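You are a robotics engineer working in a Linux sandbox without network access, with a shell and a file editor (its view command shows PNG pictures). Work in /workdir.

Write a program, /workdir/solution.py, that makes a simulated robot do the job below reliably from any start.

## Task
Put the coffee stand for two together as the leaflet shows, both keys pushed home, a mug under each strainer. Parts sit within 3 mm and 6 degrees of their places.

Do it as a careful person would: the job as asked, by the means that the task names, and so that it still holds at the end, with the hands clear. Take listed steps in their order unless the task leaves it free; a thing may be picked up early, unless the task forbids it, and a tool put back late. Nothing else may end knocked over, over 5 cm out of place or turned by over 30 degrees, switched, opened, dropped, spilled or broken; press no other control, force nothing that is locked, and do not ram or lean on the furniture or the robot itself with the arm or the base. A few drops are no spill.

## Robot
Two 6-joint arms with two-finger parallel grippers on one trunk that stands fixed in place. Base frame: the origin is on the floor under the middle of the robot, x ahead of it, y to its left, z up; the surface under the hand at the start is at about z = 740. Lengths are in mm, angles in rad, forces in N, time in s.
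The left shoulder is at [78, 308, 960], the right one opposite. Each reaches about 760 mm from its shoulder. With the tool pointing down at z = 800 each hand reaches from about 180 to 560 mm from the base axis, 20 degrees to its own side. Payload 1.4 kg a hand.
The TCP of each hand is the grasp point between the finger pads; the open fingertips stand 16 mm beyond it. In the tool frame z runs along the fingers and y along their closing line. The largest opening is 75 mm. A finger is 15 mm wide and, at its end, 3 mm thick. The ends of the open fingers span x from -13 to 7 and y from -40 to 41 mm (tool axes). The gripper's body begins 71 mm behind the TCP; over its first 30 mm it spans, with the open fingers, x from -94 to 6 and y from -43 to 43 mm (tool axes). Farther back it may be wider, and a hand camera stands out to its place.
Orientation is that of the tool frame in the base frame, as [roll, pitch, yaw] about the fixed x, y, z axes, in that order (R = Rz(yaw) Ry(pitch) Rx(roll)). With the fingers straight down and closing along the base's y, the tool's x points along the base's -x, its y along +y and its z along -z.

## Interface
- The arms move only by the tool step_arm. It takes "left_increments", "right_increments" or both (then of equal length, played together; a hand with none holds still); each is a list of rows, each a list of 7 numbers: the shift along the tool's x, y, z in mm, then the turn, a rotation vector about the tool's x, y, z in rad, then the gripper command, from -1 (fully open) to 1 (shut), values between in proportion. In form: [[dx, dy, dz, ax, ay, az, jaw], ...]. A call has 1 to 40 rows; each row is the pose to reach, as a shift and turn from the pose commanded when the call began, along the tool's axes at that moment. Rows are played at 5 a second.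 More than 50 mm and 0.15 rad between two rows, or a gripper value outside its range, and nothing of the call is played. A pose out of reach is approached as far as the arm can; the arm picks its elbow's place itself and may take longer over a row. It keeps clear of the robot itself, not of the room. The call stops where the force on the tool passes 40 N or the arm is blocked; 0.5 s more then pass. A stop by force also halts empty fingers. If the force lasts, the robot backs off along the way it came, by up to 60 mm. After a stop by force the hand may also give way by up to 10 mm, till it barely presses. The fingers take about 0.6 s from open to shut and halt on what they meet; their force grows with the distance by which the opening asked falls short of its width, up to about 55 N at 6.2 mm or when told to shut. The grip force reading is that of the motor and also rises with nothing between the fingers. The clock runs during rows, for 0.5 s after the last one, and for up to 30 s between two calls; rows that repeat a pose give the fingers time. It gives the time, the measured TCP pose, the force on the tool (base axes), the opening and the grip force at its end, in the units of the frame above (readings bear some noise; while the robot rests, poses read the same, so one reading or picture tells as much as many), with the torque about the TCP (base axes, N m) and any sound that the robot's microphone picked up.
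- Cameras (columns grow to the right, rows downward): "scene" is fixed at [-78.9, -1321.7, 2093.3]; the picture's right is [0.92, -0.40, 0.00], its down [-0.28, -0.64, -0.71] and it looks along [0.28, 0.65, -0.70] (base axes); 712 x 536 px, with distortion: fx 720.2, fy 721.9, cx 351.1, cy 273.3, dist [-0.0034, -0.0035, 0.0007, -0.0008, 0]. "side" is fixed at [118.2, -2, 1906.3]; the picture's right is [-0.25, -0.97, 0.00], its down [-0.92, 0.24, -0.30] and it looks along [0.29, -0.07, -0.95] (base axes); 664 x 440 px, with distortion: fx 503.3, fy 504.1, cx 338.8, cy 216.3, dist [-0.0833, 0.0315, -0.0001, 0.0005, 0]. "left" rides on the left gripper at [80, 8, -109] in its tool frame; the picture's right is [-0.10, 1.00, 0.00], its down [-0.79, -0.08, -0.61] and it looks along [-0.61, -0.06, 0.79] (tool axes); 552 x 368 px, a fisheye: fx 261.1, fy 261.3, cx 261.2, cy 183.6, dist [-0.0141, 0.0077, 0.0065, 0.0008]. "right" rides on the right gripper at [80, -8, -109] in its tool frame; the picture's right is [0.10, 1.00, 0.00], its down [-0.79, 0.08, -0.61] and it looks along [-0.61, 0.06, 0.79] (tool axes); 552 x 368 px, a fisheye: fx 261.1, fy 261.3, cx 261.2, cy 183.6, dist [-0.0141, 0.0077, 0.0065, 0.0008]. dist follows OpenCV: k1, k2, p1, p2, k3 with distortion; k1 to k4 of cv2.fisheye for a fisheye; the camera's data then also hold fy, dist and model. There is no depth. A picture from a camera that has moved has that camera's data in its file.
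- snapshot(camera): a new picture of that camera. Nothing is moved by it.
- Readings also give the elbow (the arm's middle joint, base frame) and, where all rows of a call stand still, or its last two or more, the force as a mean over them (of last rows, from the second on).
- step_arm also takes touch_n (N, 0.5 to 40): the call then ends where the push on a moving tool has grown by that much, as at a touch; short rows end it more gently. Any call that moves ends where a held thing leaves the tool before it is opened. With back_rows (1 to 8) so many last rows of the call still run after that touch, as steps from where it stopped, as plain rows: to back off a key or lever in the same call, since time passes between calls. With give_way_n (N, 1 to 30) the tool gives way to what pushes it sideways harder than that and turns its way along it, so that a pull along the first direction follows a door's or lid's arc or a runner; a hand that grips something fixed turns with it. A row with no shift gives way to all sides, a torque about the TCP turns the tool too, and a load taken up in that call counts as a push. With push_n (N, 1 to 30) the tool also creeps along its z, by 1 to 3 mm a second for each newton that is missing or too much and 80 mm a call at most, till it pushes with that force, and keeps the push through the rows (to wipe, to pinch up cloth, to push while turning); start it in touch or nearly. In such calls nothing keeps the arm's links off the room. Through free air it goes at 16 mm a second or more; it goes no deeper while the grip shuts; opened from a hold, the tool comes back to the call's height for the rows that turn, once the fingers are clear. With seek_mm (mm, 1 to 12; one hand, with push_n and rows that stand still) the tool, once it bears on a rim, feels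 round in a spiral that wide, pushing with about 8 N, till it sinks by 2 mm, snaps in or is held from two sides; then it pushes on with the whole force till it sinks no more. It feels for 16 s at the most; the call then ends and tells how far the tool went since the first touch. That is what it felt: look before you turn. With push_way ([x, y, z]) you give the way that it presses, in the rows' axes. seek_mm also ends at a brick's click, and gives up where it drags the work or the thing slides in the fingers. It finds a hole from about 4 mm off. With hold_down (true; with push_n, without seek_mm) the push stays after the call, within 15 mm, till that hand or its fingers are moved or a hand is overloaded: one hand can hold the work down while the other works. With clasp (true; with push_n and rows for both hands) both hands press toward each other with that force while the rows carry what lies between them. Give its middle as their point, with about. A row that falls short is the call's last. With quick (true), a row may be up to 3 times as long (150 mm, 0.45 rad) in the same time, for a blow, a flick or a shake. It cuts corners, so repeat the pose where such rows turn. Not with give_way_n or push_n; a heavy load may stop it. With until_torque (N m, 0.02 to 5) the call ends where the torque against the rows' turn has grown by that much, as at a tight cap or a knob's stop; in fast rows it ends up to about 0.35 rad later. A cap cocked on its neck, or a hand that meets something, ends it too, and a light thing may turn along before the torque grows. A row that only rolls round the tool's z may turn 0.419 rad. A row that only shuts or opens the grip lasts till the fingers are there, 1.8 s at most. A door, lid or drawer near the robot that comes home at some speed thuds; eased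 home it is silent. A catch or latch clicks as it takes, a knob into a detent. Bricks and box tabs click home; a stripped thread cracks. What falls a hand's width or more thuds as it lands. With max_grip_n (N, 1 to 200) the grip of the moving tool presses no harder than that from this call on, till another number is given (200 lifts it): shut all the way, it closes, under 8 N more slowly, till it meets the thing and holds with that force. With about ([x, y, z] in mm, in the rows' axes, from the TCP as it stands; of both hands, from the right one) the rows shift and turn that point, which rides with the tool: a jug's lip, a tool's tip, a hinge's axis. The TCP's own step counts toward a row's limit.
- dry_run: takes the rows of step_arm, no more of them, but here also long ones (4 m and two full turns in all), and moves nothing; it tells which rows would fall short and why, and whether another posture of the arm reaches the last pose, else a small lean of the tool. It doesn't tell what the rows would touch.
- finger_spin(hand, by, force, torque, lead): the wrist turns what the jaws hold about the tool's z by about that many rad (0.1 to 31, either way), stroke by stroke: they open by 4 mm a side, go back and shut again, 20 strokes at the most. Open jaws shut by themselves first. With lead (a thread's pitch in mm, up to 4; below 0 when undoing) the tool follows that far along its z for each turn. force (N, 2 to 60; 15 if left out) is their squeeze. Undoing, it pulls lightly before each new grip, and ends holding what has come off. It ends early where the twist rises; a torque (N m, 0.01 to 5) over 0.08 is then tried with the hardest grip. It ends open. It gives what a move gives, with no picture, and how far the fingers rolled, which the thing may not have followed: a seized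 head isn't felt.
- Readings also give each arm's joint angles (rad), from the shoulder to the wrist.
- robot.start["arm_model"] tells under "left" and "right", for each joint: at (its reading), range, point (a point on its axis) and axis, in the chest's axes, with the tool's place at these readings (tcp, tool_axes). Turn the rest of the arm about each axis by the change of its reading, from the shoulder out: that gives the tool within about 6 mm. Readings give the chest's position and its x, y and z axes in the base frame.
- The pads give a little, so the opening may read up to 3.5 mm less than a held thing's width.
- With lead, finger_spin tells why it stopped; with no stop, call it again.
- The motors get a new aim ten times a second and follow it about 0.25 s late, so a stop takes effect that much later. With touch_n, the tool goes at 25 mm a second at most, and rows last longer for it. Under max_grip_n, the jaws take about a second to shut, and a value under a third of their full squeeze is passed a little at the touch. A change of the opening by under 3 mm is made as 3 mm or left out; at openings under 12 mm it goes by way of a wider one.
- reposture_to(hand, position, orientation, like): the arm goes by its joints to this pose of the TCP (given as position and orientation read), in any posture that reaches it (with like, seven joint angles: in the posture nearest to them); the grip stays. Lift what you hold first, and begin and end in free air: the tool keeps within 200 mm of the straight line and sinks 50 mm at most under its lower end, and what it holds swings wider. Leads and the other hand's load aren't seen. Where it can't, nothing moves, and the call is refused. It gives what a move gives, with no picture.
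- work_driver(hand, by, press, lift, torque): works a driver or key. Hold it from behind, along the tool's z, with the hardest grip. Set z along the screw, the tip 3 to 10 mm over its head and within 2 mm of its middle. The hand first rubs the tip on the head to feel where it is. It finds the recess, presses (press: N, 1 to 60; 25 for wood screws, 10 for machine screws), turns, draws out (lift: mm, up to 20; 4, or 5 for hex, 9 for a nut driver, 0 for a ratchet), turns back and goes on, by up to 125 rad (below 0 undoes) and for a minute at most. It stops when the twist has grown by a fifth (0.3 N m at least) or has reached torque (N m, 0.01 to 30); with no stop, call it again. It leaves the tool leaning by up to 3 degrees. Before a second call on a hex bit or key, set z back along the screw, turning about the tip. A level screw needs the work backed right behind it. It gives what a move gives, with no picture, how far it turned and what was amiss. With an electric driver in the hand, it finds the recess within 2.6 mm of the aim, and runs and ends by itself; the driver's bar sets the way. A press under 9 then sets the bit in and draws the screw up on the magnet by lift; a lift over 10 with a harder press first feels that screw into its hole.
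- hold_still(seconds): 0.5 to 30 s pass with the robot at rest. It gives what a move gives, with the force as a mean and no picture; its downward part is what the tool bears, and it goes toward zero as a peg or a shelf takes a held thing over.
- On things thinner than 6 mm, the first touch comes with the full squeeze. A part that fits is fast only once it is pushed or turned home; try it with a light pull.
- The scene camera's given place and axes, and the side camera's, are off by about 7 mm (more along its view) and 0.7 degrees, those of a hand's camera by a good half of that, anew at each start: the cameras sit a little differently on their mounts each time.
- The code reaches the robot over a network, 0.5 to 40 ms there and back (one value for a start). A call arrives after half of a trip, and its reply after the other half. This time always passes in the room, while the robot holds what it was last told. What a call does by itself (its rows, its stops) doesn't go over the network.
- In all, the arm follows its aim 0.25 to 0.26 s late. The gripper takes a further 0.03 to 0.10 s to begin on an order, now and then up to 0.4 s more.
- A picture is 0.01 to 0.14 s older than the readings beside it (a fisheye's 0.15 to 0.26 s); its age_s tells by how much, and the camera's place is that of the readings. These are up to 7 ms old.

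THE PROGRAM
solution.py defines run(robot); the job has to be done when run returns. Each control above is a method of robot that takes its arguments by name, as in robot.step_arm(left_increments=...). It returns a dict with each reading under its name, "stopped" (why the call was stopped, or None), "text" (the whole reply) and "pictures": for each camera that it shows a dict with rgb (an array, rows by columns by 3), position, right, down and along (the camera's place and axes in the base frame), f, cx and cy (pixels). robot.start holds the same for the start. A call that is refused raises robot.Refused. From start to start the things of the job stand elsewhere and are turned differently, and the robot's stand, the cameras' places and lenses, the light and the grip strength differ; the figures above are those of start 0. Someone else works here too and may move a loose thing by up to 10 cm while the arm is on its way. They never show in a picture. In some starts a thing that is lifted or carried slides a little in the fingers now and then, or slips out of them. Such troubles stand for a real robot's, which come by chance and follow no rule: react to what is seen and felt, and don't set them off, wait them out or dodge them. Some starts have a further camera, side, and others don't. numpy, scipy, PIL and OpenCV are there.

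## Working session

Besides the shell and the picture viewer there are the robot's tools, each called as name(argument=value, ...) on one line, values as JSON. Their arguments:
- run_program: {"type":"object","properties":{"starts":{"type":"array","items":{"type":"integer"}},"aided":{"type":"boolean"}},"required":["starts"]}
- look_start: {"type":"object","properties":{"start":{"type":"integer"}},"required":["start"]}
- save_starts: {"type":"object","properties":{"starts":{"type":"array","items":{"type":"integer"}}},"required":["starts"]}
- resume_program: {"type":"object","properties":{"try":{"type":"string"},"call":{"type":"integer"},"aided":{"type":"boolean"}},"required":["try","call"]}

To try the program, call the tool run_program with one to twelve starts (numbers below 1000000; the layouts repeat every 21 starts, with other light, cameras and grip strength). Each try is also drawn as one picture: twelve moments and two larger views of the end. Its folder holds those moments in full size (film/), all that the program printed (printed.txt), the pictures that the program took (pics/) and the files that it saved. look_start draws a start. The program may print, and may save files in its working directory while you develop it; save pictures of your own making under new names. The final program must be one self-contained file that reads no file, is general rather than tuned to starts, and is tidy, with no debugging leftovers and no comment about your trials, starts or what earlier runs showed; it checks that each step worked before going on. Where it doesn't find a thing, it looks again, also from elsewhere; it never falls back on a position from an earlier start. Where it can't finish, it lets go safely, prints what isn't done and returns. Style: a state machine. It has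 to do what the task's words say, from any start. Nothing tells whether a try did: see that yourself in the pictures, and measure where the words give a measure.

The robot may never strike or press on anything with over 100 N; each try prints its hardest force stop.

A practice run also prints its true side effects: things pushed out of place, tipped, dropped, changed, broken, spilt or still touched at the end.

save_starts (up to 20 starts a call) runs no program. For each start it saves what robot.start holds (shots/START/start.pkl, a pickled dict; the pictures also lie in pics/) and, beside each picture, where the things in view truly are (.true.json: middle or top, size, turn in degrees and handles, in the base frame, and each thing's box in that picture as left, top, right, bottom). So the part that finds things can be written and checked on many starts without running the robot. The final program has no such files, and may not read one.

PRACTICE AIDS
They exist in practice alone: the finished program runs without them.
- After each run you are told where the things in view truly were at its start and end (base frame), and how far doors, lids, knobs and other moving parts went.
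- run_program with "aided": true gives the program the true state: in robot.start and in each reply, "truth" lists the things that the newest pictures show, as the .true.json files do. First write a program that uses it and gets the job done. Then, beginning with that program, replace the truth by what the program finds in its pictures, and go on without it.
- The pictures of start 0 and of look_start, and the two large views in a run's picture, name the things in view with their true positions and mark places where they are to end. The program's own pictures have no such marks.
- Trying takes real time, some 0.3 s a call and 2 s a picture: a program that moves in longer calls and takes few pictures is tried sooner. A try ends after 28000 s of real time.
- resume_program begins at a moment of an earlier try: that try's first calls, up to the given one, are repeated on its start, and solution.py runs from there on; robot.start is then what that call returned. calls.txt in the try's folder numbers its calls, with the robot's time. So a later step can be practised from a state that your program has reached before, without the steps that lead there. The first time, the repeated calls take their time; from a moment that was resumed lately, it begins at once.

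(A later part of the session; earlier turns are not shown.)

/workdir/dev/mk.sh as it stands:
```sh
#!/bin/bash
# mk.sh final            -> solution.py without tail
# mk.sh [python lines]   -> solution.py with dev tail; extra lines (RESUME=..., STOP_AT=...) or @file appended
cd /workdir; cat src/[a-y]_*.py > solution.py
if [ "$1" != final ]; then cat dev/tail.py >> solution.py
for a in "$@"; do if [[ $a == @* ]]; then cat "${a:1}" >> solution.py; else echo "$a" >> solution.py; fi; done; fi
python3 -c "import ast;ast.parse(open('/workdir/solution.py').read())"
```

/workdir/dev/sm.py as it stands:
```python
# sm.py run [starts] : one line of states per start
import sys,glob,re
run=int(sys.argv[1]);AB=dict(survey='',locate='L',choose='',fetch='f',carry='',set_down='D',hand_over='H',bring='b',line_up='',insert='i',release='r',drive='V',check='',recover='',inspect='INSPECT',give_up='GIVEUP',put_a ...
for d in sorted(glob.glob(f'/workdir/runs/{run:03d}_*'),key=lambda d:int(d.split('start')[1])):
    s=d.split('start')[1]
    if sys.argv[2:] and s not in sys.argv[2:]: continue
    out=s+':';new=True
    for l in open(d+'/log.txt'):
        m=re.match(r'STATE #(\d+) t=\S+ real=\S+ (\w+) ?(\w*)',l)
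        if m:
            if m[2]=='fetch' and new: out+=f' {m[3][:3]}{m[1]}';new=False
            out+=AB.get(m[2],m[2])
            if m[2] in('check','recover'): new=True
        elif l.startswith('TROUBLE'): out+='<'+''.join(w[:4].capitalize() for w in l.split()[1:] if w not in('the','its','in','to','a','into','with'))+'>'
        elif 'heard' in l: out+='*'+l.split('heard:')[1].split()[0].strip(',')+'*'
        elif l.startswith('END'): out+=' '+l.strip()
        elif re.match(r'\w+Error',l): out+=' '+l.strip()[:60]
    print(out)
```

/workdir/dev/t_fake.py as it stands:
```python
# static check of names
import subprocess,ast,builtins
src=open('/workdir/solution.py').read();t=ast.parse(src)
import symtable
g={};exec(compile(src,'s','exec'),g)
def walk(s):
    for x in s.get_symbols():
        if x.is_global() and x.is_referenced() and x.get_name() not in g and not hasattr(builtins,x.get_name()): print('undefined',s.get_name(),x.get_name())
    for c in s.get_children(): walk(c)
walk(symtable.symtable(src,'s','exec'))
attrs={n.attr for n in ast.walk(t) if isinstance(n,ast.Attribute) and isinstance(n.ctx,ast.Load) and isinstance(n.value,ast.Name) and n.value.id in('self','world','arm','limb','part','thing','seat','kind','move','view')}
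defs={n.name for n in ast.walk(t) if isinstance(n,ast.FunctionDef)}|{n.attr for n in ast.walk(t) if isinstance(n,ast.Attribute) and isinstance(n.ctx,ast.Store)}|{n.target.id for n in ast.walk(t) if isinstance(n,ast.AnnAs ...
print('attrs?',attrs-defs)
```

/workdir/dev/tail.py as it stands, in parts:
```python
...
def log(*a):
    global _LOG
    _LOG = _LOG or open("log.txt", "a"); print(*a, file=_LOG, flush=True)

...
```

View /workdir/tmp/b.png

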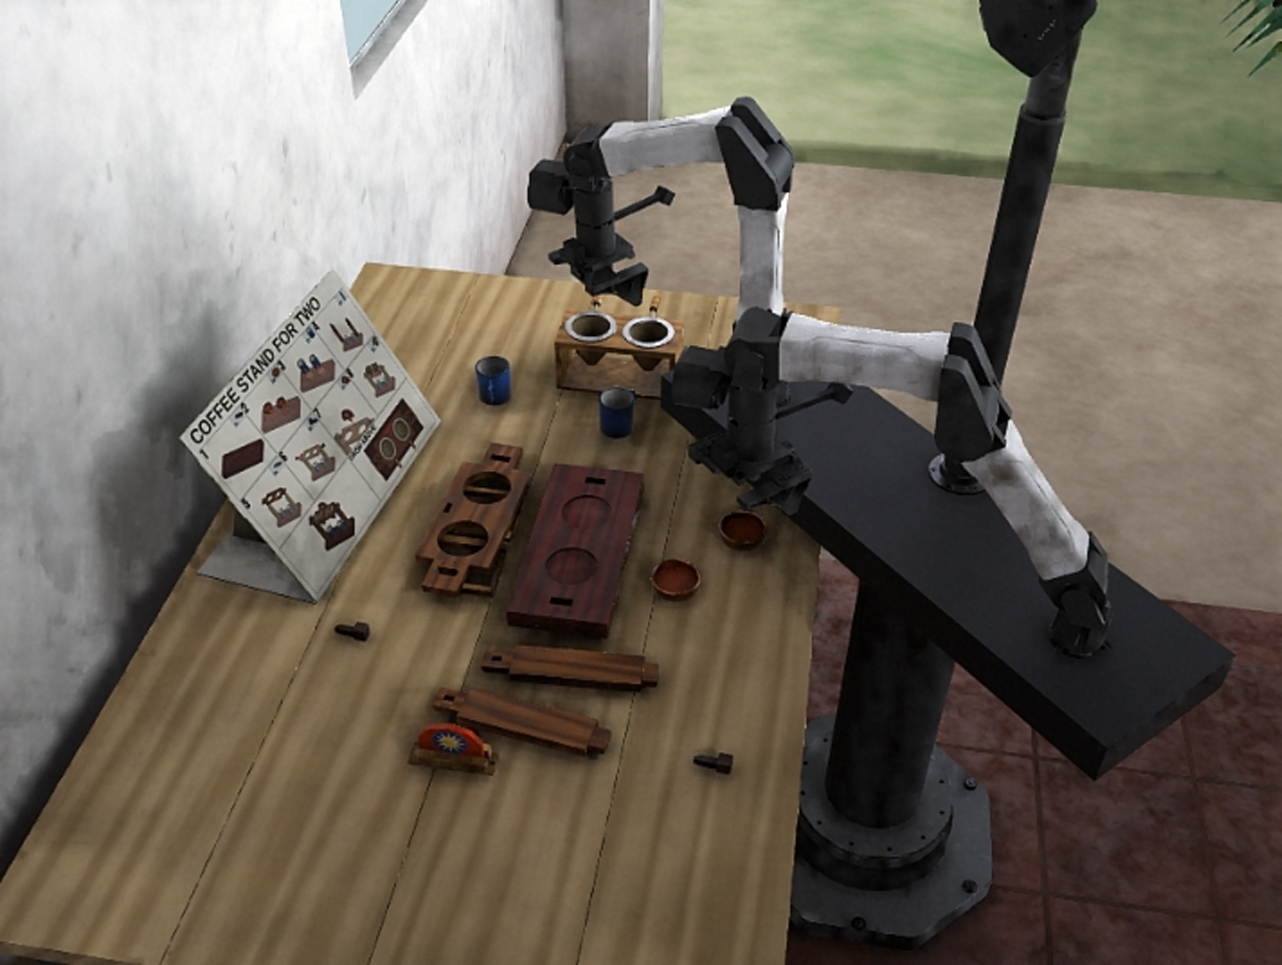

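```bash
cd /workdir; dev/mk.sh "limit(5400,9)"; export OMP_NUM_THREADS=1; python3 dev/t_fake.py; cp -r src src_bak6
```

```text
undefined top side
undefined top x
undefined top z
undefined top r
undefined top waist
undefined top k
undefined top row
undefined top way
undefined top angle
undefined top kind
undefined top v
undefined top i
undefined top f
attrs? set()
```

run_program(starts=[0,1,2,3,5,6,8,9,14,15,17,18], aided=true)

```text
start 0: the program ran to its end; ended at 1663 s after 1438 calls; force stops 0; side effects: none; picture: runs/019_start0/film.png
truly, at the start (base frame, mm): stand post middle [569.0, 175.0, 749.0], turned -179.0 degrees; wooden key middle [573.0, 452.0, 750.0], turned -133.0 degrees; drip dish middle [584.0, -582.0, 748.0], turned 156.0 degrees; blue enamel mug middle [433.0, -279.0, 771.0], turned 69.0 degrees; strainer cone middle [462.0, -499.0, 812.0], turned 0.0 degrees; stand post middle [580.0, 269.0, 749.0], turned 175.0 degrees; wooden key middle [410.0, 190.0, 750.0], turned 72.0 degrees; drip dish middle [322.0, 13.0, 748.0], turned -67.0 degrees; blue enamel mug middle [653.0, -272.0, 771.0], turned -68.0 degrees; strainer cone middle [558.0, -499.0, 812.0], turned 0.0 degrees; top board middle [650.0, -50.0, 759.0], turned -90.0 degrees; painted crest middle [580.0, 330.0, 776.0], turned 0.0 degrees
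truly, at the end (base frame, mm): stand post middle [495.0, -175.0, 870.0], turned -90.0 degrees; wooden key middle [495.0, -176.0, 972.0], turned 90.0 degrees; drip dish middle [494.0, 7.0, 776.0], turned 176.0 degrees; blue enamel mug middle [485.0, -106.0, 803.0], turned -179.0 degrees; strainer cone middle [471.0, -107.0, 937.0], turned -90.0 degrees; stand post middle [495.0, 75.0, 870.0], turned -90.0 degrees; wooden key middle [495.0, 76.0, 972.0], turned -90.0 degrees; drip dish middle [496.0, -105.0, 776.0], turned 20.0 degrees; blue enamel mug middle [485.0, 5.0, 803.0], turned -180.0 degrees; strainer cone middle [469.0, 6.0, 937.0], turned -90.0 degrees; top board middle [495.0, -51.0, 955.0], turned -90.0 degrees; painted crest middle [537.0, -51.0, 982.0], turned -89.0 degrees

start 1: the program ran to its end; ended at 1782 s after 1500 calls; force stops 0; side effects: none; picture: runs/019_start1/film.png
truly, at the start (base frame, mm): stand post middle [519.0, 263.0, 749.0], turned -179.0 degrees; wooden key middle [488.0, 538.0, 750.0], turned 64.0 degrees; drip dish middle [325.0, -220.0, 748.0], turned 137.0 degrees; blue enamel mug middle [644.0, -220.0, 771.0], turned -149.0 degrees; strainer cone middle [412.0, -399.0, 812.0], turned 0.0 degrees; stand post middle [542.0, 349.0, 749.0], turned -172.0 degrees; wooden key middle [283.0, 318.0, 750.0], turned -36.0 degrees; drip dish middle [484.0, -170.0, 748.0], turned -81.0 degrees; blue enamel mug middle [516.0, -258.0, 771.0], turned 4.0 degrees; strainer cone middle [508.0, -399.0, 812.0], turned 0.0 degrees; top board middle [623.0, 55.0, 759.0], turned 93.0 degrees; painted crest middle [530.0, 430.0, 776.0], turned 0.0 degrees
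truly, at the end (base frame, mm): stand post middle [445.0, -75.0, 870.0], turned 90.0 degrees; wooden key middle [445.0, 179.0, 972.0], turned -90.0 degrees; drip dish middle [445.0, -6.0, 776.0], turned 4.0 degrees; blue enamel mug middle [434.0, 106.0, 803.0], turned -180.0 degrees; strainer cone middle [421.0, 108.0, 937.0], turned -89.0 degrees; stand post middle [445.0, 175.0, 870.0], turned -90.0 degrees; wooden key middle [445.0, -76.0, 972.0], turned 90.0 degrees; drip dish middle [444.0, 106.0, 776.0], turned -63.0 degrees; blue enamel mug middle [433.0, -5.0, 803.0], turned 180.0 degrees; strainer cone middle [421.0, -5.0, 937.0], turned -89.0 degrees; top board middle [446.0, 50.0, 955.0], turned -90.0 degrees; painted crest middle [488.0, 50.0, 982.0], turned -89.0 degrees
Trouble: the dish has left the fingers
Trouble: the post isn't where it was
Trouble: the strainer isn't where it was

start 2: the program ran to its end; ended at 2175 s after 1912 calls; force stops 0; side effects: none; picture: runs/019_start2/film.png
truly, at the start (base frame, mm): stand post middle [436.0, 216.0, 749.0], turned -178.0 degrees; wooden key middle [454.0, 353.0, 750.0], turned -141.0 degrees; drip dish middle [325.0, -103.0, 748.0], turned 62.0 degrees; blue enamel mug middle [333.0, -265.0, 771.0], turned -178.0 degrees; strainer cone middle [462.0, -449.0, 812.0], turned 0.0 degrees; stand post middle [613.0, 305.0, 749.0], turned 173.0 degrees; wooden key middle [562.0, 443.0, 750.0], turned 16.0 degrees; drip dish middle [534.0, -300.0, 748.0], turned -22.0 degrees; blue enamel mug middle [324.0, -392.0, 771.0], turned -151.0 degrees; strainer cone middle [558.0, -449.0, 812.0], turned 0.0 degrees; top board middle [650.0, 0.0, 759.0], turned -90.0 degrees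; painted crest middle [580.0, 380.0, 776.0], turned 0.0 degrees; stand base middle [495.0, 0.0, 756.0], turned -90.0 degrees
truly, at the end (base frame, mm): stand post middle [495.0, 125.0, 870.0], turned -89.0 degrees; wooden key middle [496.0, 125.0, 972.0], turned -89.0 degrees; drip dish middle [497.0, -56.0, 776.0], turned -106.0 degrees; blue enamel mug middle [485.0, 57.0, 803.0], turned 178.0 degrees; strainer cone middle [471.0, -56.0, 937.0], turned -89.0 degrees; stand post middle [495.0, -125.0, 870.0], turned -90.0 degrees; wooden key middle [495.0, -127.0, 972.0], turned 90.0 degrees; drip dish middle [495.0, 56.0, 776.0], turned -136.0 degrees; blue enamel mug middle [484.0, -57.0, 803.0], turned -179.0 degrees; strainer cone middle [470.0, 57.0, 937.0], turned -89.0 degrees; top board middle [496.0, 0.0, 955.0], turned -90.0 degrees; painted crest middle [538.0, 0.0, 982.0], turned -88.0 degrees
Trouble: the dish has left the fingers
Trouble: the dish has left the fingers
Trouble: the mug sits badly

start 3: the program ran to its end; ended at 1829 s after 1651 calls; force stops 0; side effects: none; picture: runs/019_start3/film.png
truly, at the start (base frame, mm): stand post middle [557.0, 112.0, 749.0], turned 177.0 degrees; wooden key middle [385.0, 314.0, 750.0], turned 119.0 degrees; drip dish middle [701.0, -475.0, 748.0], turned -107.0 degrees; blue enamel mug middle [318.0, -225.0, 771.0], turned 85.0 degrees; strainer cone middle [462.0, -549.0, 812.0], turned 0.0 degrees; stand post middle [554.0, 192.0, 749.0], turned -178.0 degrees; wooden key middle [559.0, 373.0, 750.0], turned 67.0 degrees; drip dish middle [555.0, -390.0, 748.0], turned -44.0 degrees; blue enamel mug middle [701.0, -319.0, 771.0], turned 160.0 degrees; strainer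 cone middle [558.0, -549.0, 812.0], turned 0.0 degrees; top board middle [650.0, -100.0, 759.0], turned -90.0 degrees; painted crest middle [580.0, 280.0, 776.0], turned 0.0 degrees
truly, at the end (base frame, mm): stand post middle [494.0, -228.0, 870.0], turned -91.0 degrees; wooden key middle [496.0, 24.0, 972.0], turned -90.0 degrees; drip dish middle [496.0, -47.0, 776.0], turned -89.0 degrees; blue enamel mug middle [485.0, -47.0, 803.0], turned -179.0 degrees; strainer cone middle [470.0, -159.0, 937.0], turned -90.0 degrees; stand post middle [496.0, 22.0, 870.0], turned -90.0 degrees; wooden key middle [494.0, -229.0, 972.0], turned 89.0 degrees; drip dish middle [495.0, -158.0, 776.0], turned -14.0 degrees; blue enamel mug middle [486.0, -157.0, 803.0], turned -180.0 degrees; strainer cone middle [470.0, -47.0, 937.0], turned -90.0 degrees; top board middle [495.0, -103.0, 955.0], turned -90.0 degrees; painted crest middle [538.0, -103.0, 982.0], turned -92.0 degrees
Trouble: the fingers don't hold the post

start 5: the program ran to its end; ended at 1234 s after 1158 calls; force stops 0; side effects: none; picture: runs/019_start5/film.png
truly, at the start (base frame, mm): stand post middle [436.0, 6.0, 749.0], turned -180.0 degrees; wooden key middle [412.0, 218.0, 750.0], turned -22.0 degrees; drip dish middle [261.0, -550.0, 748.0], turned 18.0 degrees; blue enamel mug middle [260.0, -245.0, 771.0], turned -40.0 degrees; strainer cone middle [462.0, -649.0, 812.0], turned 0.0 degrees; stand post middle [491.0, 107.0, 749.0], turned 174.0 degrees; wooden key middle [501.0, 237.0, 750.0], turned -130.0 degrees; drip dish middle [348.0, -407.0, 748.0], turned -64.0 degrees; blue enamel mug middle [686.0, -494.0, 771.0], turned 77.0 degrees; strainer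 cone middle [558.0, -649.0, 812.0], turned 0.0 degrees; top board middle [665.0, -218.0, 759.0], turned 83.0 degrees; painted crest middle [580.0, 180.0, 776.0], turned 0.0 degrees; stand base middle [495.0, -200.0, 756.0], turned -90.0 degrees
truly, at the end (base frame, mm): stand post middle [495.0, -325.0, 870.0], turned -90.0 degrees; wooden key middle [412.0, 218.0, 750.0], turned -22.0 degrees; drip dish middle [496.0, -145.0, 776.0], turned -122.0 degrees; blue enamel mug middle [484.0, -256.0, 803.0], turned 179.0 degrees; strainer cone middle [462.0, -649.0, 812.0], turned 0.0 degrees; stand post middle [495.0, -75.0, 870.0], turned -91.0 degrees; wooden key middle [433.0, 286.0, 750.0], turned -100.0 degrees; drip dish middle [496.0, -256.0, 776.0], turned 175.0 degrees; blue enamel mug middle [486.0, -144.0, 803.0], turned 180.0 degrees; strainer cone middle [558.0, -649.0, 812.0], turned 0.0 degrees; top board middle [665.0, -218.0, 759.0], turned 83.0 degrees; painted crest middle [580.0, 180.0, 776.0], turned 0.0 degrees
Trouble: the mug doesn't go into its seat
Trouble: the mug doesn't go into its seat
Trouble: no way to bring a board to its place
Trouble: no way to bring a board to its place
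Trouble: no way to bring a board to its place
Not done: board, key, key, crest, strainer, strainer

start 6: the program ran to its end; ended at 1624 s after 1282 calls; force stops 0; side effects: none; picture: runs/019_start6/film.png
truly, at the start (base frame, mm): stand post middle [295.0, 674.0, 749.0], turned -138.0 degrees; wooden key middle [102.0, 855.0, 750.0], turned 10.0 degrees; drip dish middle [303.0, 286.0, 748.0], turned 50.0 degrees; blue enamel mug middle [495.0, 169.0, 771.0], turned 39.0 degrees; strainer cone middle [680.0, 115.0, 812.0], turned 45.0 degrees; stand post middle [184.0, 697.0, 749.0], turned -140.0 degrees; wooden key middle [210.0, 383.0, 750.0], turned 158.0 degrees; drip dish middle [596.0, 325.0, 748.0], turned -85.0 degrees; blue enamel mug middle [722.0, 394.0, 771.0], turned 91.0 degrees; strainer cone middle [747.0, 183.0, 812.0], turned 45.0 degrees; top board middle [495.0, 566.0, 759.0], turned -45.0 degrees; painted crest middle [177.0, 785.0, 776.0], turned 45.0 degrees; stand base middle [385.0, 456.0, 756.0], turned -45.0 degrees
truly, at the end (base frame, mm): stand post middle [297.0, 545.0, 870.0], turned -45.0 degrees; wooden key middle [476.0, 367.0, 972.0], turned 135.0 degrees; drip dish middle [346.0, 497.0, 776.0], turned 155.0 degrees; blue enamel mug middle [338.0, 489.0, 803.0], turned -135.0 degrees; strainer cone middle [330.0, 477.0, 937.0], turned -49.0 degrees; stand post middle [474.0, 368.0, 870.0], turned -45.0 degrees; wooden key middle [297.0, 545.0, 972.0], turned -45.0 degrees; drip dish middle [426.0, 416.0, 776.0], turned 125.0 degrees; blue enamel mug middle [418.0, 409.0, 803.0], turned -134.0 degrees; strainer cone middle [747.0, 183.0, 812.0], turned 45.0 degrees; top board middle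 [386.0, 456.0, 955.0], turned -45.0 degrees; painted crest middle [416.0, 486.0, 982.0], turned -47.0 degrees; stand base middle [385.0, 456.0, 756.0], turned -45.0 degrees
Trouble: the strainer isn't where it was
Trouble: the strainer isn't where it was
Trouble: the strainer isn't where it was
Trouble: the strainer isn't where it was
Trouble: the strainer isn't where it was
Not done: strainer

start 8: the program ran to its end; ended at 1783 s after 1604 calls; force stops 0; side effects: none; picture: runs/019_start8/film.png
truly, at the start (base frame, mm): stand post middle [447.0, -25.0, 749.0], turned -180.0 degrees; wooden key middle [293.0, 59.0, 750.0], turned -128.0 degrees; drip dish middle [271.0, -410.0, 748.0], turned -4.0 degrees; blue enamel mug middle [275.0, -290.0, 771.0], turned -5.0 degrees; strainer cone middle [412.0, -699.0, 812.0], turned 0.0 degrees; stand post middle [463.0, 50.0, 749.0], turned 177.0 degrees; wooden key middle [332.0, 180.0, 750.0], turned 109.0 degrees; drip dish middle [605.0, -554.0, 748.0], turned 92.0 degrees; blue enamel mug middle [314.0, -556.0, 771.0], turned -49.0 degrees; strainer cone middle [508.0, -699.0, 812.0], turned 0.0 degrees; top board middle [600.0, -250.0, 759.0], turned -90.0 degrees; painted crest middle [530.0, 130.0, 776.0], turned 0.0 degrees; stand base middle [445.0, -250.0, 756.0], turned -90.0 degrees
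truly, at the end (base frame, mm): stand post middle [445.0, -375.0, 870.0], turned -90.0 degrees; wooden key middle [446.0, -125.0, 972.0], turned -90.0 degrees; drip dish middle [445.0, -307.0, 776.0], turned 86.0 degrees; blue enamel mug middle [434.0, -306.0, 803.0], turned 178.0 degrees; strainer cone middle [421.0, -306.0, 937.0], turned -90.0 degrees; stand post middle [445.0, -125.0, 870.0], turned -90.0 degrees; wooden key middle [445.0, -377.0, 972.0], turned 90.0 degrees; drip dish middle [445.0, -193.0, 776.0], turned 73.0 degrees; blue enamel mug middle [434.0, -194.0, 803.0], turned 179.0 degrees; strainer cone middle [421.0, -195.0, 937.0], turned -90.0 degrees; top board middle [445.0, -250.0, 955.0], turned -90.0 degrees; painted crest middle [488.0, -250.0, 982.0], turned 90.0 degrees; stand base middle [445.0, -250.0, 756.0], turned -90.0 degrees
Trouble: the fingers don't hold the dish

start 9: the program ran to its end; ended at 1980 s after 1487 calls; force stops 0; side effects: none; picture: runs/019_start9/film.png
truly, at the start (base frame, mm): stand post middle [437.0, 268.0, 749.0], turned 179.0 degrees; wooden key middle [296.0, 336.0, 750.0], turned 120.0 degrees; drip dish middle [296.0, 34.0, 748.0], turned -34.0 degrees; blue enamel mug middle [662.0, -270.0, 771.0], turned 51.0 degrees; strainer cone middle [412.0, -399.0, 812.0], turned 0.0 degrees; stand post middle [469.0, 360.0, 749.0], turned -179.0 degrees; wooden key middle [390.0, 437.0, 750.0], turned 83.0 degrees; drip dish middle [228.0, -172.0, 748.0], turned -104.0 degrees; blue enamel mug middle [544.0, -229.0, 771.0], turned -83.0 degrees; strainer cone middle [508.0, -399.0, 812.0], turned 0.0 degrees; top board middle [616.0, 58.0, 759.0], turned 78.0 degrees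; painted crest middle [530.0, 430.0, 776.0], turned 0.0 degrees; stand base middle [445.0, 50.0, 756.0], turned -90.0 degrees
truly, at the end (base frame, mm): stand post middle [445.0, 175.0, 870.0], turned -90.0 degrees; wooden key middle [446.0, -78.0, 972.0], turned 90.0 degrees; drip dish middle [444.0, -7.0, 776.0], turned -49.0 degrees; blue enamel mug middle [434.0, 106.0, 803.0], turned -179.0 degrees; strainer cone middle [420.0, -6.0, 937.0], turned -89.0 degrees; stand post middle [445.0, -75.0, 870.0], turned 90.0 degrees; wooden key middle [445.0, 175.0, 972.0], turned -89.0 degrees; drip dish middle [445.0, 106.0, 776.0], turned 149.0 degrees; blue enamel mug middle [435.0, -6.0, 803.0], turned 180.0 degrees; strainer cone middle [419.0, 108.0, 937.0], turned -92.0 degrees; top board middle [446.0, 50.0, 955.0], turned -90.0 degrees; painted crest middle [488.0, 50.0, 982.0], turned -91.0 degrees
Trouble: the post has left the fingers
Trouble: the strainer sits badly
Not found: strainer
Not done: strainer

start 14: the program ran to its end; ended at 1668 s after 1397 calls; force stops 0; side effects: none; picture: runs/019_start14/film.png
truly, at the start (base frame, mm): stand post middle [525.0, 208.0, 749.0], turned 179.0 degrees; wooden key middle [659.0, 315.0, 750.0], turned -179.0 degrees; drip dish middle [244.0, -129.0, 748.0], turned -85.0 degrees; blue enamel mug middle [358.0, -283.0, 771.0], turned 87.0 degrees; strainer cone middle [412.0, -449.0, 812.0], turned 0.0 degrees; stand post middle [469.0, 288.0, 749.0], turned 178.0 degrees; wooden key middle [256.0, 301.0, 750.0], turned 24.0 degrees; drip dish middle [556.0, -230.0, 748.0], turned -173.0 degrees; blue enamel mug middle [652.0, -342.0, 771.0], turned -44.0 degrees;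 strainer cone middle [508.0, -449.0, 812.0], turned 0.0 degrees; top board middle [600.0, 0.0, 759.0], turned -90.0 degrees; painted crest middle [530.0, 380.0, 776.0], turned 0.0 degrees; stand base middle [445.0, 0.0, 756.0], turned -90.0 degrees
truly, at the end (base frame, mm): stand post middle [445.0, -125.0, 870.0], turned 90.0 degrees; wooden key middle [445.0, -126.0, 972.0], turned 90.0 degrees; drip dish middle [445.0, -55.0, 776.0], turned -14.0 degrees; blue enamel mug middle [435.0, -56.0, 803.0], turned -180.0 degrees; strainer cone middle [421.0, 57.0, 937.0], turned -89.0 degrees; stand post middle [445.0, 125.0, 870.0], turned -90.0 degrees; wooden key middle [445.0, 127.0, 972.0], turned -90.0 degrees; drip dish middle [446.0, 56.0, 776.0], turned -127.0 degrees; blue enamel mug middle [435.0, 55.0, 803.0], turned -180.0 degrees; strainer cone middle [421.0, -57.0, 937.0], turned -90.0 degrees; top board middle [446.0, -1.0, 955.0], turned -90.0 degrees; painted crest middle [488.0, 0.0, 982.0], turned -89.0 degrees

start 15: the program ran to its end; ended at 2130 s after 1743 calls; force stops 0; side effects: none; picture: runs/019_start15/film.png
truly, at the start (base frame, mm): stand post middle [580.0, 207.0, 749.0], turned -177.0 degrees; wooden key middle [325.0, 353.0, 750.0], turned 71.0 degrees; drip dish middle [282.0, -399.0, 748.0], turned 3.0 degrees; blue enamel mug middle [451.0, -246.0, 771.0], turned 92.0 degrees; strainer cone middle [462.0, -449.0, 812.0], turned 0.0 degrees; stand post middle [589.0, 299.0, 749.0], turned -175.0 degrees; wooden key middle [211.0, 175.0, 750.0], turned -159.0 degrees; drip dish middle [566.0, -274.0, 748.0], turned 174.0 degrees; blue enamel mug middle [332.0, -219.0, 771.0], turned -46.0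 degrees; strainer cone middle [558.0, -449.0, 812.0], turned 0.0 degrees; top board middle [650.0, 0.0, 759.0], turned -90.0 degrees; painted crest middle [580.0, 380.0, 776.0], turned 0.0 degrees; stand base middle [495.0, 0.0, 756.0], turned -90.0 degrees
truly, at the end (base frame, mm): stand post middle [495.0, -125.0, 870.0], turned 90.0 degrees; wooden key middle [495.0, -125.0, 972.0], turned 90.0 degrees; drip dish middle [495.0, -57.0, 776.0], turned 170.0 degrees; blue enamel mug middle [485.0, 57.0, 803.0], turned -178.0 degrees; strainer cone middle [470.0, -57.0, 937.0], turned -88.0 degrees; stand post middle [495.0, 125.0, 870.0], turned -90.0 degrees; wooden key middle [495.0, 127.0, 972.0], turned -90.0 degrees; drip dish middle [495.0, 56.0, 776.0], turned 69.0 degrees; blue enamel mug middle [484.0, -56.0, 803.0], turned 179.0 degrees; strainer cone middle [471.0, 55.0, 937.0], turned -89.0 degrees; top board middle [495.0, 0.0, 955.0], turned -90.0 degrees; painted crest middle [537.0, 0.0, 982.0], turned -91.0 degrees
Trouble: the board has left the fingers
Trouble: the board has left the fingers

start 17: the program ran to its end; ended at 1969 s after 1529 calls; force stops 0; side effects: none; picture: runs/019_start17/film.png
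truly, at the start (base frame, mm): stand post middle [498.0, -34.0, 749.0], turned 178.0 degrees; wooden key middle [328.0, -104.0, 750.0], turned -171.0 degrees; drip dish middle [428.0, -815.0, 748.0], turned 35.0 degrees; blue enamel mug middle [358.0, -534.0, 771.0], turned 165.0 degrees; strainer cone middle [412.0, -699.0, 812.0], turned 0.0 degrees; stand post middle [470.0, 51.0, 749.0], turned 175.0 degrees; wooden key middle [649.0, 114.0, 750.0], turned 10.0 degrees; drip dish middle [532.0, -552.0, 748.0], turned 26.0 degrees; blue enamel mug middle [236.0, -263.0, 771.0], turned 146.0 degrees; strainer cone middle [508.0, -699.0, 812.0], turned 0.0 degrees; top board middle [591.0, -246.0, 759.0], turned -90.0 degrees; painted crest middle [530.0, 130.0, 776.0], turned 0.0 degrees; stand base middle [445.0, -250.0, 756.0], turned -90.0 degrees
truly, at the end (base frame, mm): stand post middle [445.0, -375.0, 870.0], turned -90.0 degrees; wooden key middle [446.0, -376.0, 972.0], turned 90.0 degrees; drip dish middle [446.0, -193.0, 776.0], turned 30.0 degrees; blue enamel mug middle [435.0, -193.0, 803.0], turned -179.0 degrees; strainer cone middle [412.0, -699.0, 812.0], turned 0.0 degrees; stand post middle [445.0, -125.0, 870.0], turned -90.0 degrees; wooden key middle [280.0, 308.0, 747.0], turned -156.0 degrees; drip dish middle [446.0, -306.0, 776.0], turned 41.0 degrees; blue enamel mug middle [433.0, -306.0, 803.0], turned 179.0 degrees; strainer cone middle [508.0, -699.0, 812.0], turned 0.0 degrees; top board middle [445.0, -250.0, 955.0], turned -90.0 degrees; painted crest middle [530.0, 130.0, 776.0], turned 0.0 degrees; stand base middle [445.0, -250.0, 756.0], turned -90.0 degrees
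Trouble: the key isn't in its seat
Trouble: the key isn't in its seat
Trouble: the key keeps changing hands
Trouble: the key isn't in its seat
Trouble: no way on with the key
Trouble: no way on with the key
Trouble: no way on with the key
Trouble: no way on with the key
Trouble: no way on with the key
Not done: key, crest, strainer, strainer

start 18: the program ran to its end; ended at 2418 s after 2208 calls; force stops 0; side effects: none; picture: runs/019_start18/film.png
truly, at the start (base frame, mm): stand post middle [550.0, 204.0, 749.0], turned 180.0 degrees; wooden key middle [327.0, 148.0, 750.0], turned -128.0 degrees; drip dish middle [313.0, -103.0, 748.0], turned 84.0 degrees; blue enamel mug middle [371.0, -305.0, 771.0], turned -9.0 degrees; strainer cone middle [462.0, -449.0, 812.0], turned 0.0 degrees; stand post middle [550.0, 308.0, 749.0], turned -173.0 degrees; wooden key middle [358.0, 451.0, 750.0], turned -158.0 degrees; drip dish middle [522.0, -229.0, 748.0], turned 24.0 degrees; blue enamel mug middle [650.0, -287.0, 771.0], turned -55.0 degrees; strainer cone middle [558.0, -449.0, 812.0], turned 0.0 degrees; top board middle [653.0, 3.0, 759.0], turned -90.0 degrees; painted crest middle [580.0, 380.0, 776.0], turned 0.0 degrees; stand base middle [495.0, 0.0, 756.0], turned -90.0 degrees
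truly, at the end (base frame, mm): stand post middle [527.0, -113.0, 870.0], turned -82.0 degrees; wooden key middle [462.0, 315.0, 747.0], turned 106.0 degrees; drip dish middle [519.0, -44.0, 776.0], turned -102.0 degrees; blue enamel mug middle [511.0, -48.0, 803.0], turned -167.0 degrees; strainer cone middle [462.0, -449.0, 812.0], turned 0.0 degrees; stand post middle [494.0, 136.0, 870.0], turned -82.0 degrees; wooden key middle [630.0, -320.0, 749.0], turned 86.0 degrees; drip dish middle [505.0, 68.0, 776.0], turned 86.0 degrees; blue enamel mug middle [496.0, 65.0, 803.0], turned -171.0 degrees; strainer cone middle [558.0, -449.0, 812.0], turned 0.0 degrees; top board middle [510.0, 11.0, 955.0], turned -82.0 degrees; painted crest middle [580.0, 380.0, 776.0], turned 0.0 degrees
Trouble: the right arm was stopped
Trouble: the board isn't where it was
Trouble: the board doesn't go into its seat
Trouble: the board doesn't go into its seat
Trouble: the board doesn't go into its seat
Trouble: the board doesn't go into its seat
Trouble: row 2 steps farther than a row can; nothing moved
Trouble: row 2 steps farther than a row can; nothing moved
Trouble: row 2 steps farther than a row can; nothing moved
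Trouble: row 2 steps farther than a row can; nothing moved
Not done: key, crest, strainer, strainer
```

```bash
cd /workdir; python3 dev/sm.py 19 | cut -c1-520; for s in 1 9; do echo == $s; awk '/STATE.*(drive|inspect)/{p=1} p' runs/019_start$s/log.txt | awk '/STATE.*(drive|reopen|inspect)/ || (/key fitted/) || (k && /TRUTH/) {print} {k=/key fitted/}' | sed -E 's/ +/ /g; s/ base \[[0-9., -]+\] [-0-9.]+$//; s/ sd \[.*//' | cut -c1-130 | tail -42; done
```

```text
0:L dis52fDfbir dis148fbir mug210fbir mug288fDfbiir boa451fHDfHbir pos626fDfbir boa747fbir key821fbirV key904fDfbirVINSPECTreopenreopen cre1063fbir str1129fDfbir str1271fDfbirINSPECTreopenreopen END real=2034
1:L dis40fbir dis99fDfb<DishHasLeftFing>L dis175fbir mug240fbiir mug350fbir pos423fDfbir pos551f<PostIsn'WherItWas>L pos563fbir boa637fHbir key754fDfbirV key893fbirVINSPECTreopenreopenV cre1031fbir str1098f<StraIsn'WherItWas>L str1110fDfbir str1247fDfbirINSPECTreopenVreopenV END real=2180
2:L dis39f<DishHasLeftFing>L dis71fbir dis138fb<DishHasLeftFing>L dis167fDfbir mug279fbir mug354fbiiiir<MugSitsBadl>L mug557fbiiiiiir boa821fHDfbir pos984fDfbir boa1100fbir key1180fbirV key1260fDfbirVINSPECTreopenVreopen cre1445fbir str1507fDfbiir str1689fDfbiirINSPECTreopenreopen END real=2729
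3:L dis38fbir dis97fbir mug163fbir mug239fbiiiiir boa465fHDfDfbir pos650f<FingDon'HoldPost>L pos686fDfbirL boa815fbir key889fbirV key978fDfbirVINSPECTreopenreopen cre1135fHHbir str1258fDfbir str1405fDfbiiirINSPECTreopenreopen END real=2266
5:L dis44fbir dis111fbir mug172fbir mug250fbiiiiii<MugDoesGoSeat>biiiiii<MugDoesGoSeat>biiiir pos908fbirL pos1045fHbir<NoWayBrinBoarPlac>L<NoWayBrinBoarPlac>L<NoWayBrinBoarPlac>GIVEUP END real=1731
6:L dis47fbir dis109fbiir mug199fbir mug282fbir pos364fbir pos441fDfbir boa566fbir key644fbirV key726fDfbirVINSPECTreopenVreopen cre917fbir str988fDfbiir str1177f<StraIsn'WherItWas>L str1193f<StraIsn'WherItWas>L str1244f<StraIsn'WherItWas>L str1260f<StraIsn'WherItWas>L str1275f<StraIsn'WherItWas>GIVEUP END real=1926
8:L dis39f<FingDon'HoldDish>L dis65fbiir dis156fDfbir mug265fbir mug343fbir pos417fbir pos490fDfbir boa613fbir key689fbirV key773fbirVINSPECTreopenreopenV cre919fHbir str1019fDfbiiiiiir str1365fDfbiirINSPECTreopenVreopen END real=2241
9:L dis31fDfbir dis139fbir mug197fbir mug274fbiir pos382fbir pos462fDfb<PostHasLeftFing>L pos539fbir boa622fHbir key725fbirV key812fbirVINSPECTreopenreopen cre922fbir str982fDfbiir str1165fDfbir<StraSitsBadl>LGIVEUP END real=2282
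14:L dis42fDfbir dis138fbir mug200fbir mug271fDfbiir pos434fbir pos506fDfbir boa627fbir key705fbirV key794fDfbirVINSPECTreopenreopen cre955fbir str1020fDfbir str1167fDfbirINSPECTreopenVreopenV END real=2038
15:LL dis132fbir dis187fDfbir mug296fbir mug381fbiiir pos537fDfbir pos663fDfbir boa787fb<BoarHasLeftFing>L boa821fb<BoarHasLeftFing>L boa856fbir key927fbirV key1010fbirVINSPECTreopenVreopenV cre1195fDfbir str1313fDfbir str1477fDfbiirINSPECTreopenVreopenV END real=2458
17:L dis40fbir dis105fbir mug168fbir mug234fbir pos312fbir pos383fDLfbir boa515fbir key594fbirV key680fDfDfDfbir*thud*V<KeyIsn'Seat>L key955fHDfDfbir*thud*V*thud*<KeyIsn'Seat>L key1228fH<KeyKeepChanHand>HHHbirVINSPECTreopen<KeyIsn'Seat>Lreopen key1447fH<NoWayOnKey><NoWayOnKey><NoWayOnKey><NoWayOnKey><NoWayOnKey>GIVEUP*thud* END real=2310
18:L dis42fbir dis103fbir mug165fbir mug241fDfbiir boa405fHDfDfbir pos598fDfbir boa720fHbi<RighArmWasStop>H<BoarIsn'WherItWas>biiiiii<BoarDoesGoSeat>biiiiii<BoarDoesGoSeat>biiiiii<BoarDoesGoSeat>biiiiii<BoarDoesGoSeat>biiir key1678fbirVV key1781fDfL key1841fL key1850fL key1860fbiiiiiir*thud*VV*thud*GIVEUP END real=3047
== 1
 key fitted in base [129.8 0.5 222.2 1.3 0.1 180. ]
 TRUTH [130. 1. 232.] yaw 179.0 tilt 0 est-truth [-0.1 -0.5 0.2]
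STATE #1006 t=1202 real=1529 drive key
 key fitted in base [ 129.9 0.5 222.1 -1.3 -0. -180. ]
 TRUTH [130. 1. 232.] yaw 179.0 tilt 0 est-truth [ 0.1 -0.5 0.1]
 key fitted in base [125.6 0. 221.9 0.8 -0.4 179.4]
 TRUTH [126. 1. 232.] yaw -180.0 tilt 0 est-truth [-0.3 -1. -0.1]
 key fitted in base [125. -0. 222. 0. 0. 180.]
 TRUTH [126. 1. 232.] yaw -180.0 tilt 0 est-truth [-1. -1. 0.]
STATE #1413 t=1655 real=2061 inspect strainer
STATE #1422 t=1672 real=2075 reopen strainer
 key fitted in base [-127. 0.1 221.8 0. -0.1 -0. ]
 TRUTH [-128. 0. 232.] yaw 0.0 tilt 0 est-truth [ 1. 0.1 -0.2]
 key fitted in base [-127.5 0.4 221.9 -0.1 -0.4 0.3]
 TRUTH [-128. 0. 232.] yaw 0.0 tilt 0 est-truth [ 0.5 0.4 -0.1]
 key fitted in base [-127.4 0.4 222.2 -0.2 -0.4 0. ]
 TRUTH [-128. 0. 232.] yaw 0.0 tilt 0 est-truth [0.5 0.4 0.2]
 key fitted in base [-127.4 0.3 222.1 -0.3 -0.4 0.1]
 TRUTH [-128. 0. 232.] yaw 0.0 tilt 0 est-truth [0.5 0.4 0.1]
STATE #1435 t=1692 real=2091 drive key
 key fitted in base [-127.6 0.4 222.1 -0.2 -0.5 0.1]
 TRUTH [-128. 0. 232.] yaw 0.0 tilt 0 est-truth [0.3 0.4 0.1]
 key fitted in base [-125.4 -0.1 221.8 0.2 -0.3 0.5]
 TRUTH [-126. 0. 232.] yaw 0.0 tilt 0 est-truth [ 0.6 -0.2 -0.2]
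 key fitted in base [-125. 0. 222. 0. 0. 0.]
 TRUTH [-126. 0. 232.] yaw 0.0 tilt 0 est-truth [1. 0. 0.]
STATE #1462 t=1728 real=2127 reopen key
 key fitted in base [125.9 0.2 221.7 0.4 0. 179.9]
 TRUTH [128. 0. 232.] yaw -180.0 tilt 0 est-truth [-2.1 0.2 -0.3]
 key fitted in base [ 128.6 0.1 221.4 -1.2 0.6 -179.7]
 TRUTH [128. 0. 232.] yaw -180.0 tilt 0 est-truth [ 0.7 0.1 -0.6]
 key fitted in base [ 128.6 0.1 221.5 -0.6 0.6 -179.8]
 TRUTH [128. 0. 232.] yaw -180.0 tilt 0 est-truth [ 0.6 0.1 -0.5]
 key fitted in base [ 128.4 0.1 221.5 -0.3 0.1 -179.9]
 TRUTH [128. 0. 232.] yaw -180.0 tilt 0 est-truth [ 0.5 0.1 -0.5]
STATE #1475 t=1748 real=2144 drive key
 key fitted in base [ 128.5 0.1 221.5 -0.3 0.2 -180. ]
 TRUTH [128. 0. 232.] yaw -180.0 tilt 0 est-truth [ 0.6 0.1 -0.5]
 key fitted in base [125.9 -0.1 221.8 0.6 -0.4 179.6]
 TRUTH [126. 0. 232.] yaw -180.0 tilt 0 est-truth [-0.1 -0.1 -0.2]
 key fitted in base [125. 0. 222. -0. 0. 180.]
 TRUTH [126. 0. 232.] yaw -180.0 tilt 0 est-truth [-1. -0. 0.]
== 9
STATE #786 t=954 real=1223 drive key
 key fitted in base [139.6 -0.8 222.3 0.9 -0.9 179.5]
 TRUTH [140. 0. 232.] yaw -180.0 tilt 0 est-truth [-0.3 -0.9 0.3]
 key fitted in base [125.3 -0.1 221.8 0.9 -0.4 179.3]
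 TRUTH [126. 0. 232.] yaw -180.0 tilt 0 est-truth [-0.6 -0.1 -0.2]
 key fitted in base [125. -0.1 222. 0. -0. 180. ]
 TRUTH [126. 0. 232.] yaw -180.0 tilt 0 est-truth [-1. -0.1 0. ]
STATE #866 t=1058 real=1334 drive key
 key fitted in base [-142.9 0.1 222.2 1.1 -0.6 0.4]
 TRUTH [-143. 0. 232.] yaw 0.0 tilt 0 est-truth [ 0. -0.1 0.2]
 key fitted in base [-125.8 0. 222. 0.2 -0.5 0.5]
 TRUTH [-125. 0. 232.] yaw 1.0 tilt 0 est-truth [-0.9 0. -0. ]
 key fitted in base [-125.1 0.1 222. -0. -0. 0. ]
 TRUTH [-125. 0. 232.] yaw 1.0 tilt 0 est-truth [-0.1 0.1 0. ]
STATE #896 t=1106 real=1380 inspect key
 key fitted in base [-125.3 0.2 222. 0. -0.1 0. ]
 TRUTH [-125. 0. 232.] yaw 1.0 tilt 0 est-truth [-0.4 0.2 0. ]
 key fitted in base [-125.4 0.2 222. 0. -0.1 0. ]
 TRUTH [-125. 0. 232.] yaw 1.0 tilt 0 est-truth [-0.5 0.2 0. ]
 key fitted in base [-125.5 0.3 222. 0. -0.1 0.1]
 TRUTH [-125. 0. 232.] yaw 1.0 tilt 0 est-truth [-0.5 0.3 -0. ]
STATE #906 t=1128 real=1400 reopen key
 key fitted in base [-125.5 0.3 222. 0. -0.1 0.1]
 TRUTH [-125. 0. 232.] yaw 1.0 tilt 0 est-truth [-0.5 0.3 -0. ]
 key fitted in base [-125.4 0.4 222.4 -0.2 -0.4 0. ]
 TRUTH [-125. 0. 232.] yaw 1.0 tilt 0 est-truth [-0.5 0.5 0.4]
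 key fitted in base [-125.1 0.1 222. -0. -0. 0. ]
 TRUTH [-125. 0. 232.] yaw 1.0 tilt 0 est-truth [-0.1 0.1 0. ]
STATE #913 t=1137 real=1410 reopen key
 key fitted in base [126. 0. 221.5 0.1 -0. 179.9]
 TRUTH [127. 0. 232.] yaw -180.0 tilt 0 est-truth [-1. 0. -0.5]
 key fitted in base [126.5 0.2 221.8 0.1 -0.1 179.8]
 TRUTH [127. 0. 232.] yaw -180.0 tilt 0 est-truth [-0.4 0.2 -0.2]
 key fitted in base [ 125. -0.1 222. 0. 0. -180. ]
 TRUTH [127. 0. 232.] yaw -180.0 tilt 0 est-truth [-2. -0.1 -0. ]
```

```bash
cd /workdir; cat > dev/t_keys.py <<'E'
# t_keys.py run_start.. : keys' true offsets over time
import sys,glob,pickle,re,numpy as np
def calls(f):
    f=open(f,'rb')
    while True:
        try: yield pickle.load(f)
        except EOFError: return
for a in sys.argv[1:]:
    r,s=a.split('_');d=f'/workdir/runs/{int(r):03d}_start{s}';st={}
    for l in open(d+'/log.txt'):
        m=re.match(r'STATE #(\d+) t=\S+ real=\S+ (\w+) ?(\w*)',l)
        if m: st[int(m[1])]=st.get(int(m[1]),'')+' '+m[2][:4]+(':'+m[3][:3] if m[2]=='fetch' else '') if m[2] in('fetch','drive','inspect','insert','check') else st.get(int(m[1]),'')
    posts={};last={};out=a+':';on=False
    for n,name,k,rep in calls(d+'/calls.pkl'):
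        tr=rep.get('truth');tr=tr if isinstance(tr,list) else (tr or {}).get('things',[])
        for t in tr if name=='snapshot' else ():
            if t['name']=='top board' and t['centre'][2]>950 and t['centre'][2]<957: B=t
            if t['name']=='wooden key' and abs(t['centre'][2]-972)<2 and 'B' in dir():
                y=np.radians(B['yaw']);v=(np.array(t['centre'])-B['centre'])[:2]@[np.cos(y),np.sin(y)]
                if abs(abs(v)-125)<20 and last.get(v>0)!=round(v): last[v>0]=round(v);out+=f" [{rep.get('clock',0):.0f}s {v:+.0f}]";on=True
        if on and n in st: out+=st[n]
    print(out,'end',rep.get('clock'));del B
E
python3 dev/t_keys.py 19_1 19_9 19_14 19_15 19_0 18_4
```

```text
19_1: [0s +143] driv chec [0s +125] fetc:key inse [0s -143] [0s +126] driv [0s -142] [0s +125] chec [0s -126] [0s +130] insp chec chec driv chec [0s -129] [0s +126] fetc:cre inse [0s -128] chec [0s -129] [0s +125] fetc:str fetc:str fetc:str inse chec fetc:str fetc:str inse [0s -128] [0s +126] chec insp chec driv chec [0s -126] [0s +128] chec driv chec [0s -129] [0s +126] end None
19_9: [0s +141] driv chec [0s +126] fetc:key inse [0s +131] [0s -142] [0s +126] driv [0s +121] chec [0s +127] [0s -125] insp chec chec fetc:cre inse [0s +128] chec fetc:str fetc:str inse inse chec fetc:str fetc:str inse chec end 1980.1
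19_14: [0s -143] driv [0s -144] chec [0s -125] fetc:key fetc:key inse [0s +143] [0s -128] [0s -125] driv [0s -122] chec [0s +126] [0s -127] insp chec chec fetc:cre inse [0s +128] [0s -126] [0s +126] [0s -128] chec [0s +125] [0s -129] [0s +126] [0s -128] fetc:str fetc:str inse chec fetc:str fetc:str inse chec insp chec driv chec [0s +127] [0s -126] [0s +128] [0s -125] chec driv chec [0s +126] [0s -127] [0s +125] [0s -128] end None
19_15: [0s -143] driv chec [0s -125] fetc:key inse [0s -130] [0s -125] driv [0s -121] chec [0s +126] [0s -129] insp chec driv chec [0s +130] [0s -126] chec driv chec [0s +126] [0s -129] [0s +125] [0s -130] fetc:cre fetc:cre [0s -131] [0s +126] [0s -130] inse chec fetc:str fetc:str inse chec fetc:str fetc:str inse inse chec insp chec driv chec [0s +131] [0s -125] chec driv chec [0s +125] [0s -127] end None
19_0: [0s -142] driv [0s -143] chec [0s -125] fetc:key fetc:key inse [0s +143] driv [0s +141] chec [0s +126] [0s -127] [0s +125] [0s -128] insp chec chec fetc:cre inse [0s +126] [0s -127] chec [0s +125] fetc:str fetc:str inse chec fetc:str fetc:str inse chec insp chec chec end None
18_4: [0s +144] driv chec [0s +125] fetc:key fetc:key inse [0s -143] driv [0s -142] chec [0s -126] [0s +128] insp chec chec chec fetc:cre inse chec [0s -125] fetc:str fetc:str inse [0s -126] inse [0s -125] inse inse chec fetc:str fetc:str inse inse inse chec insp chec chec driv chec [0s -128] [0s +126] end None
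```

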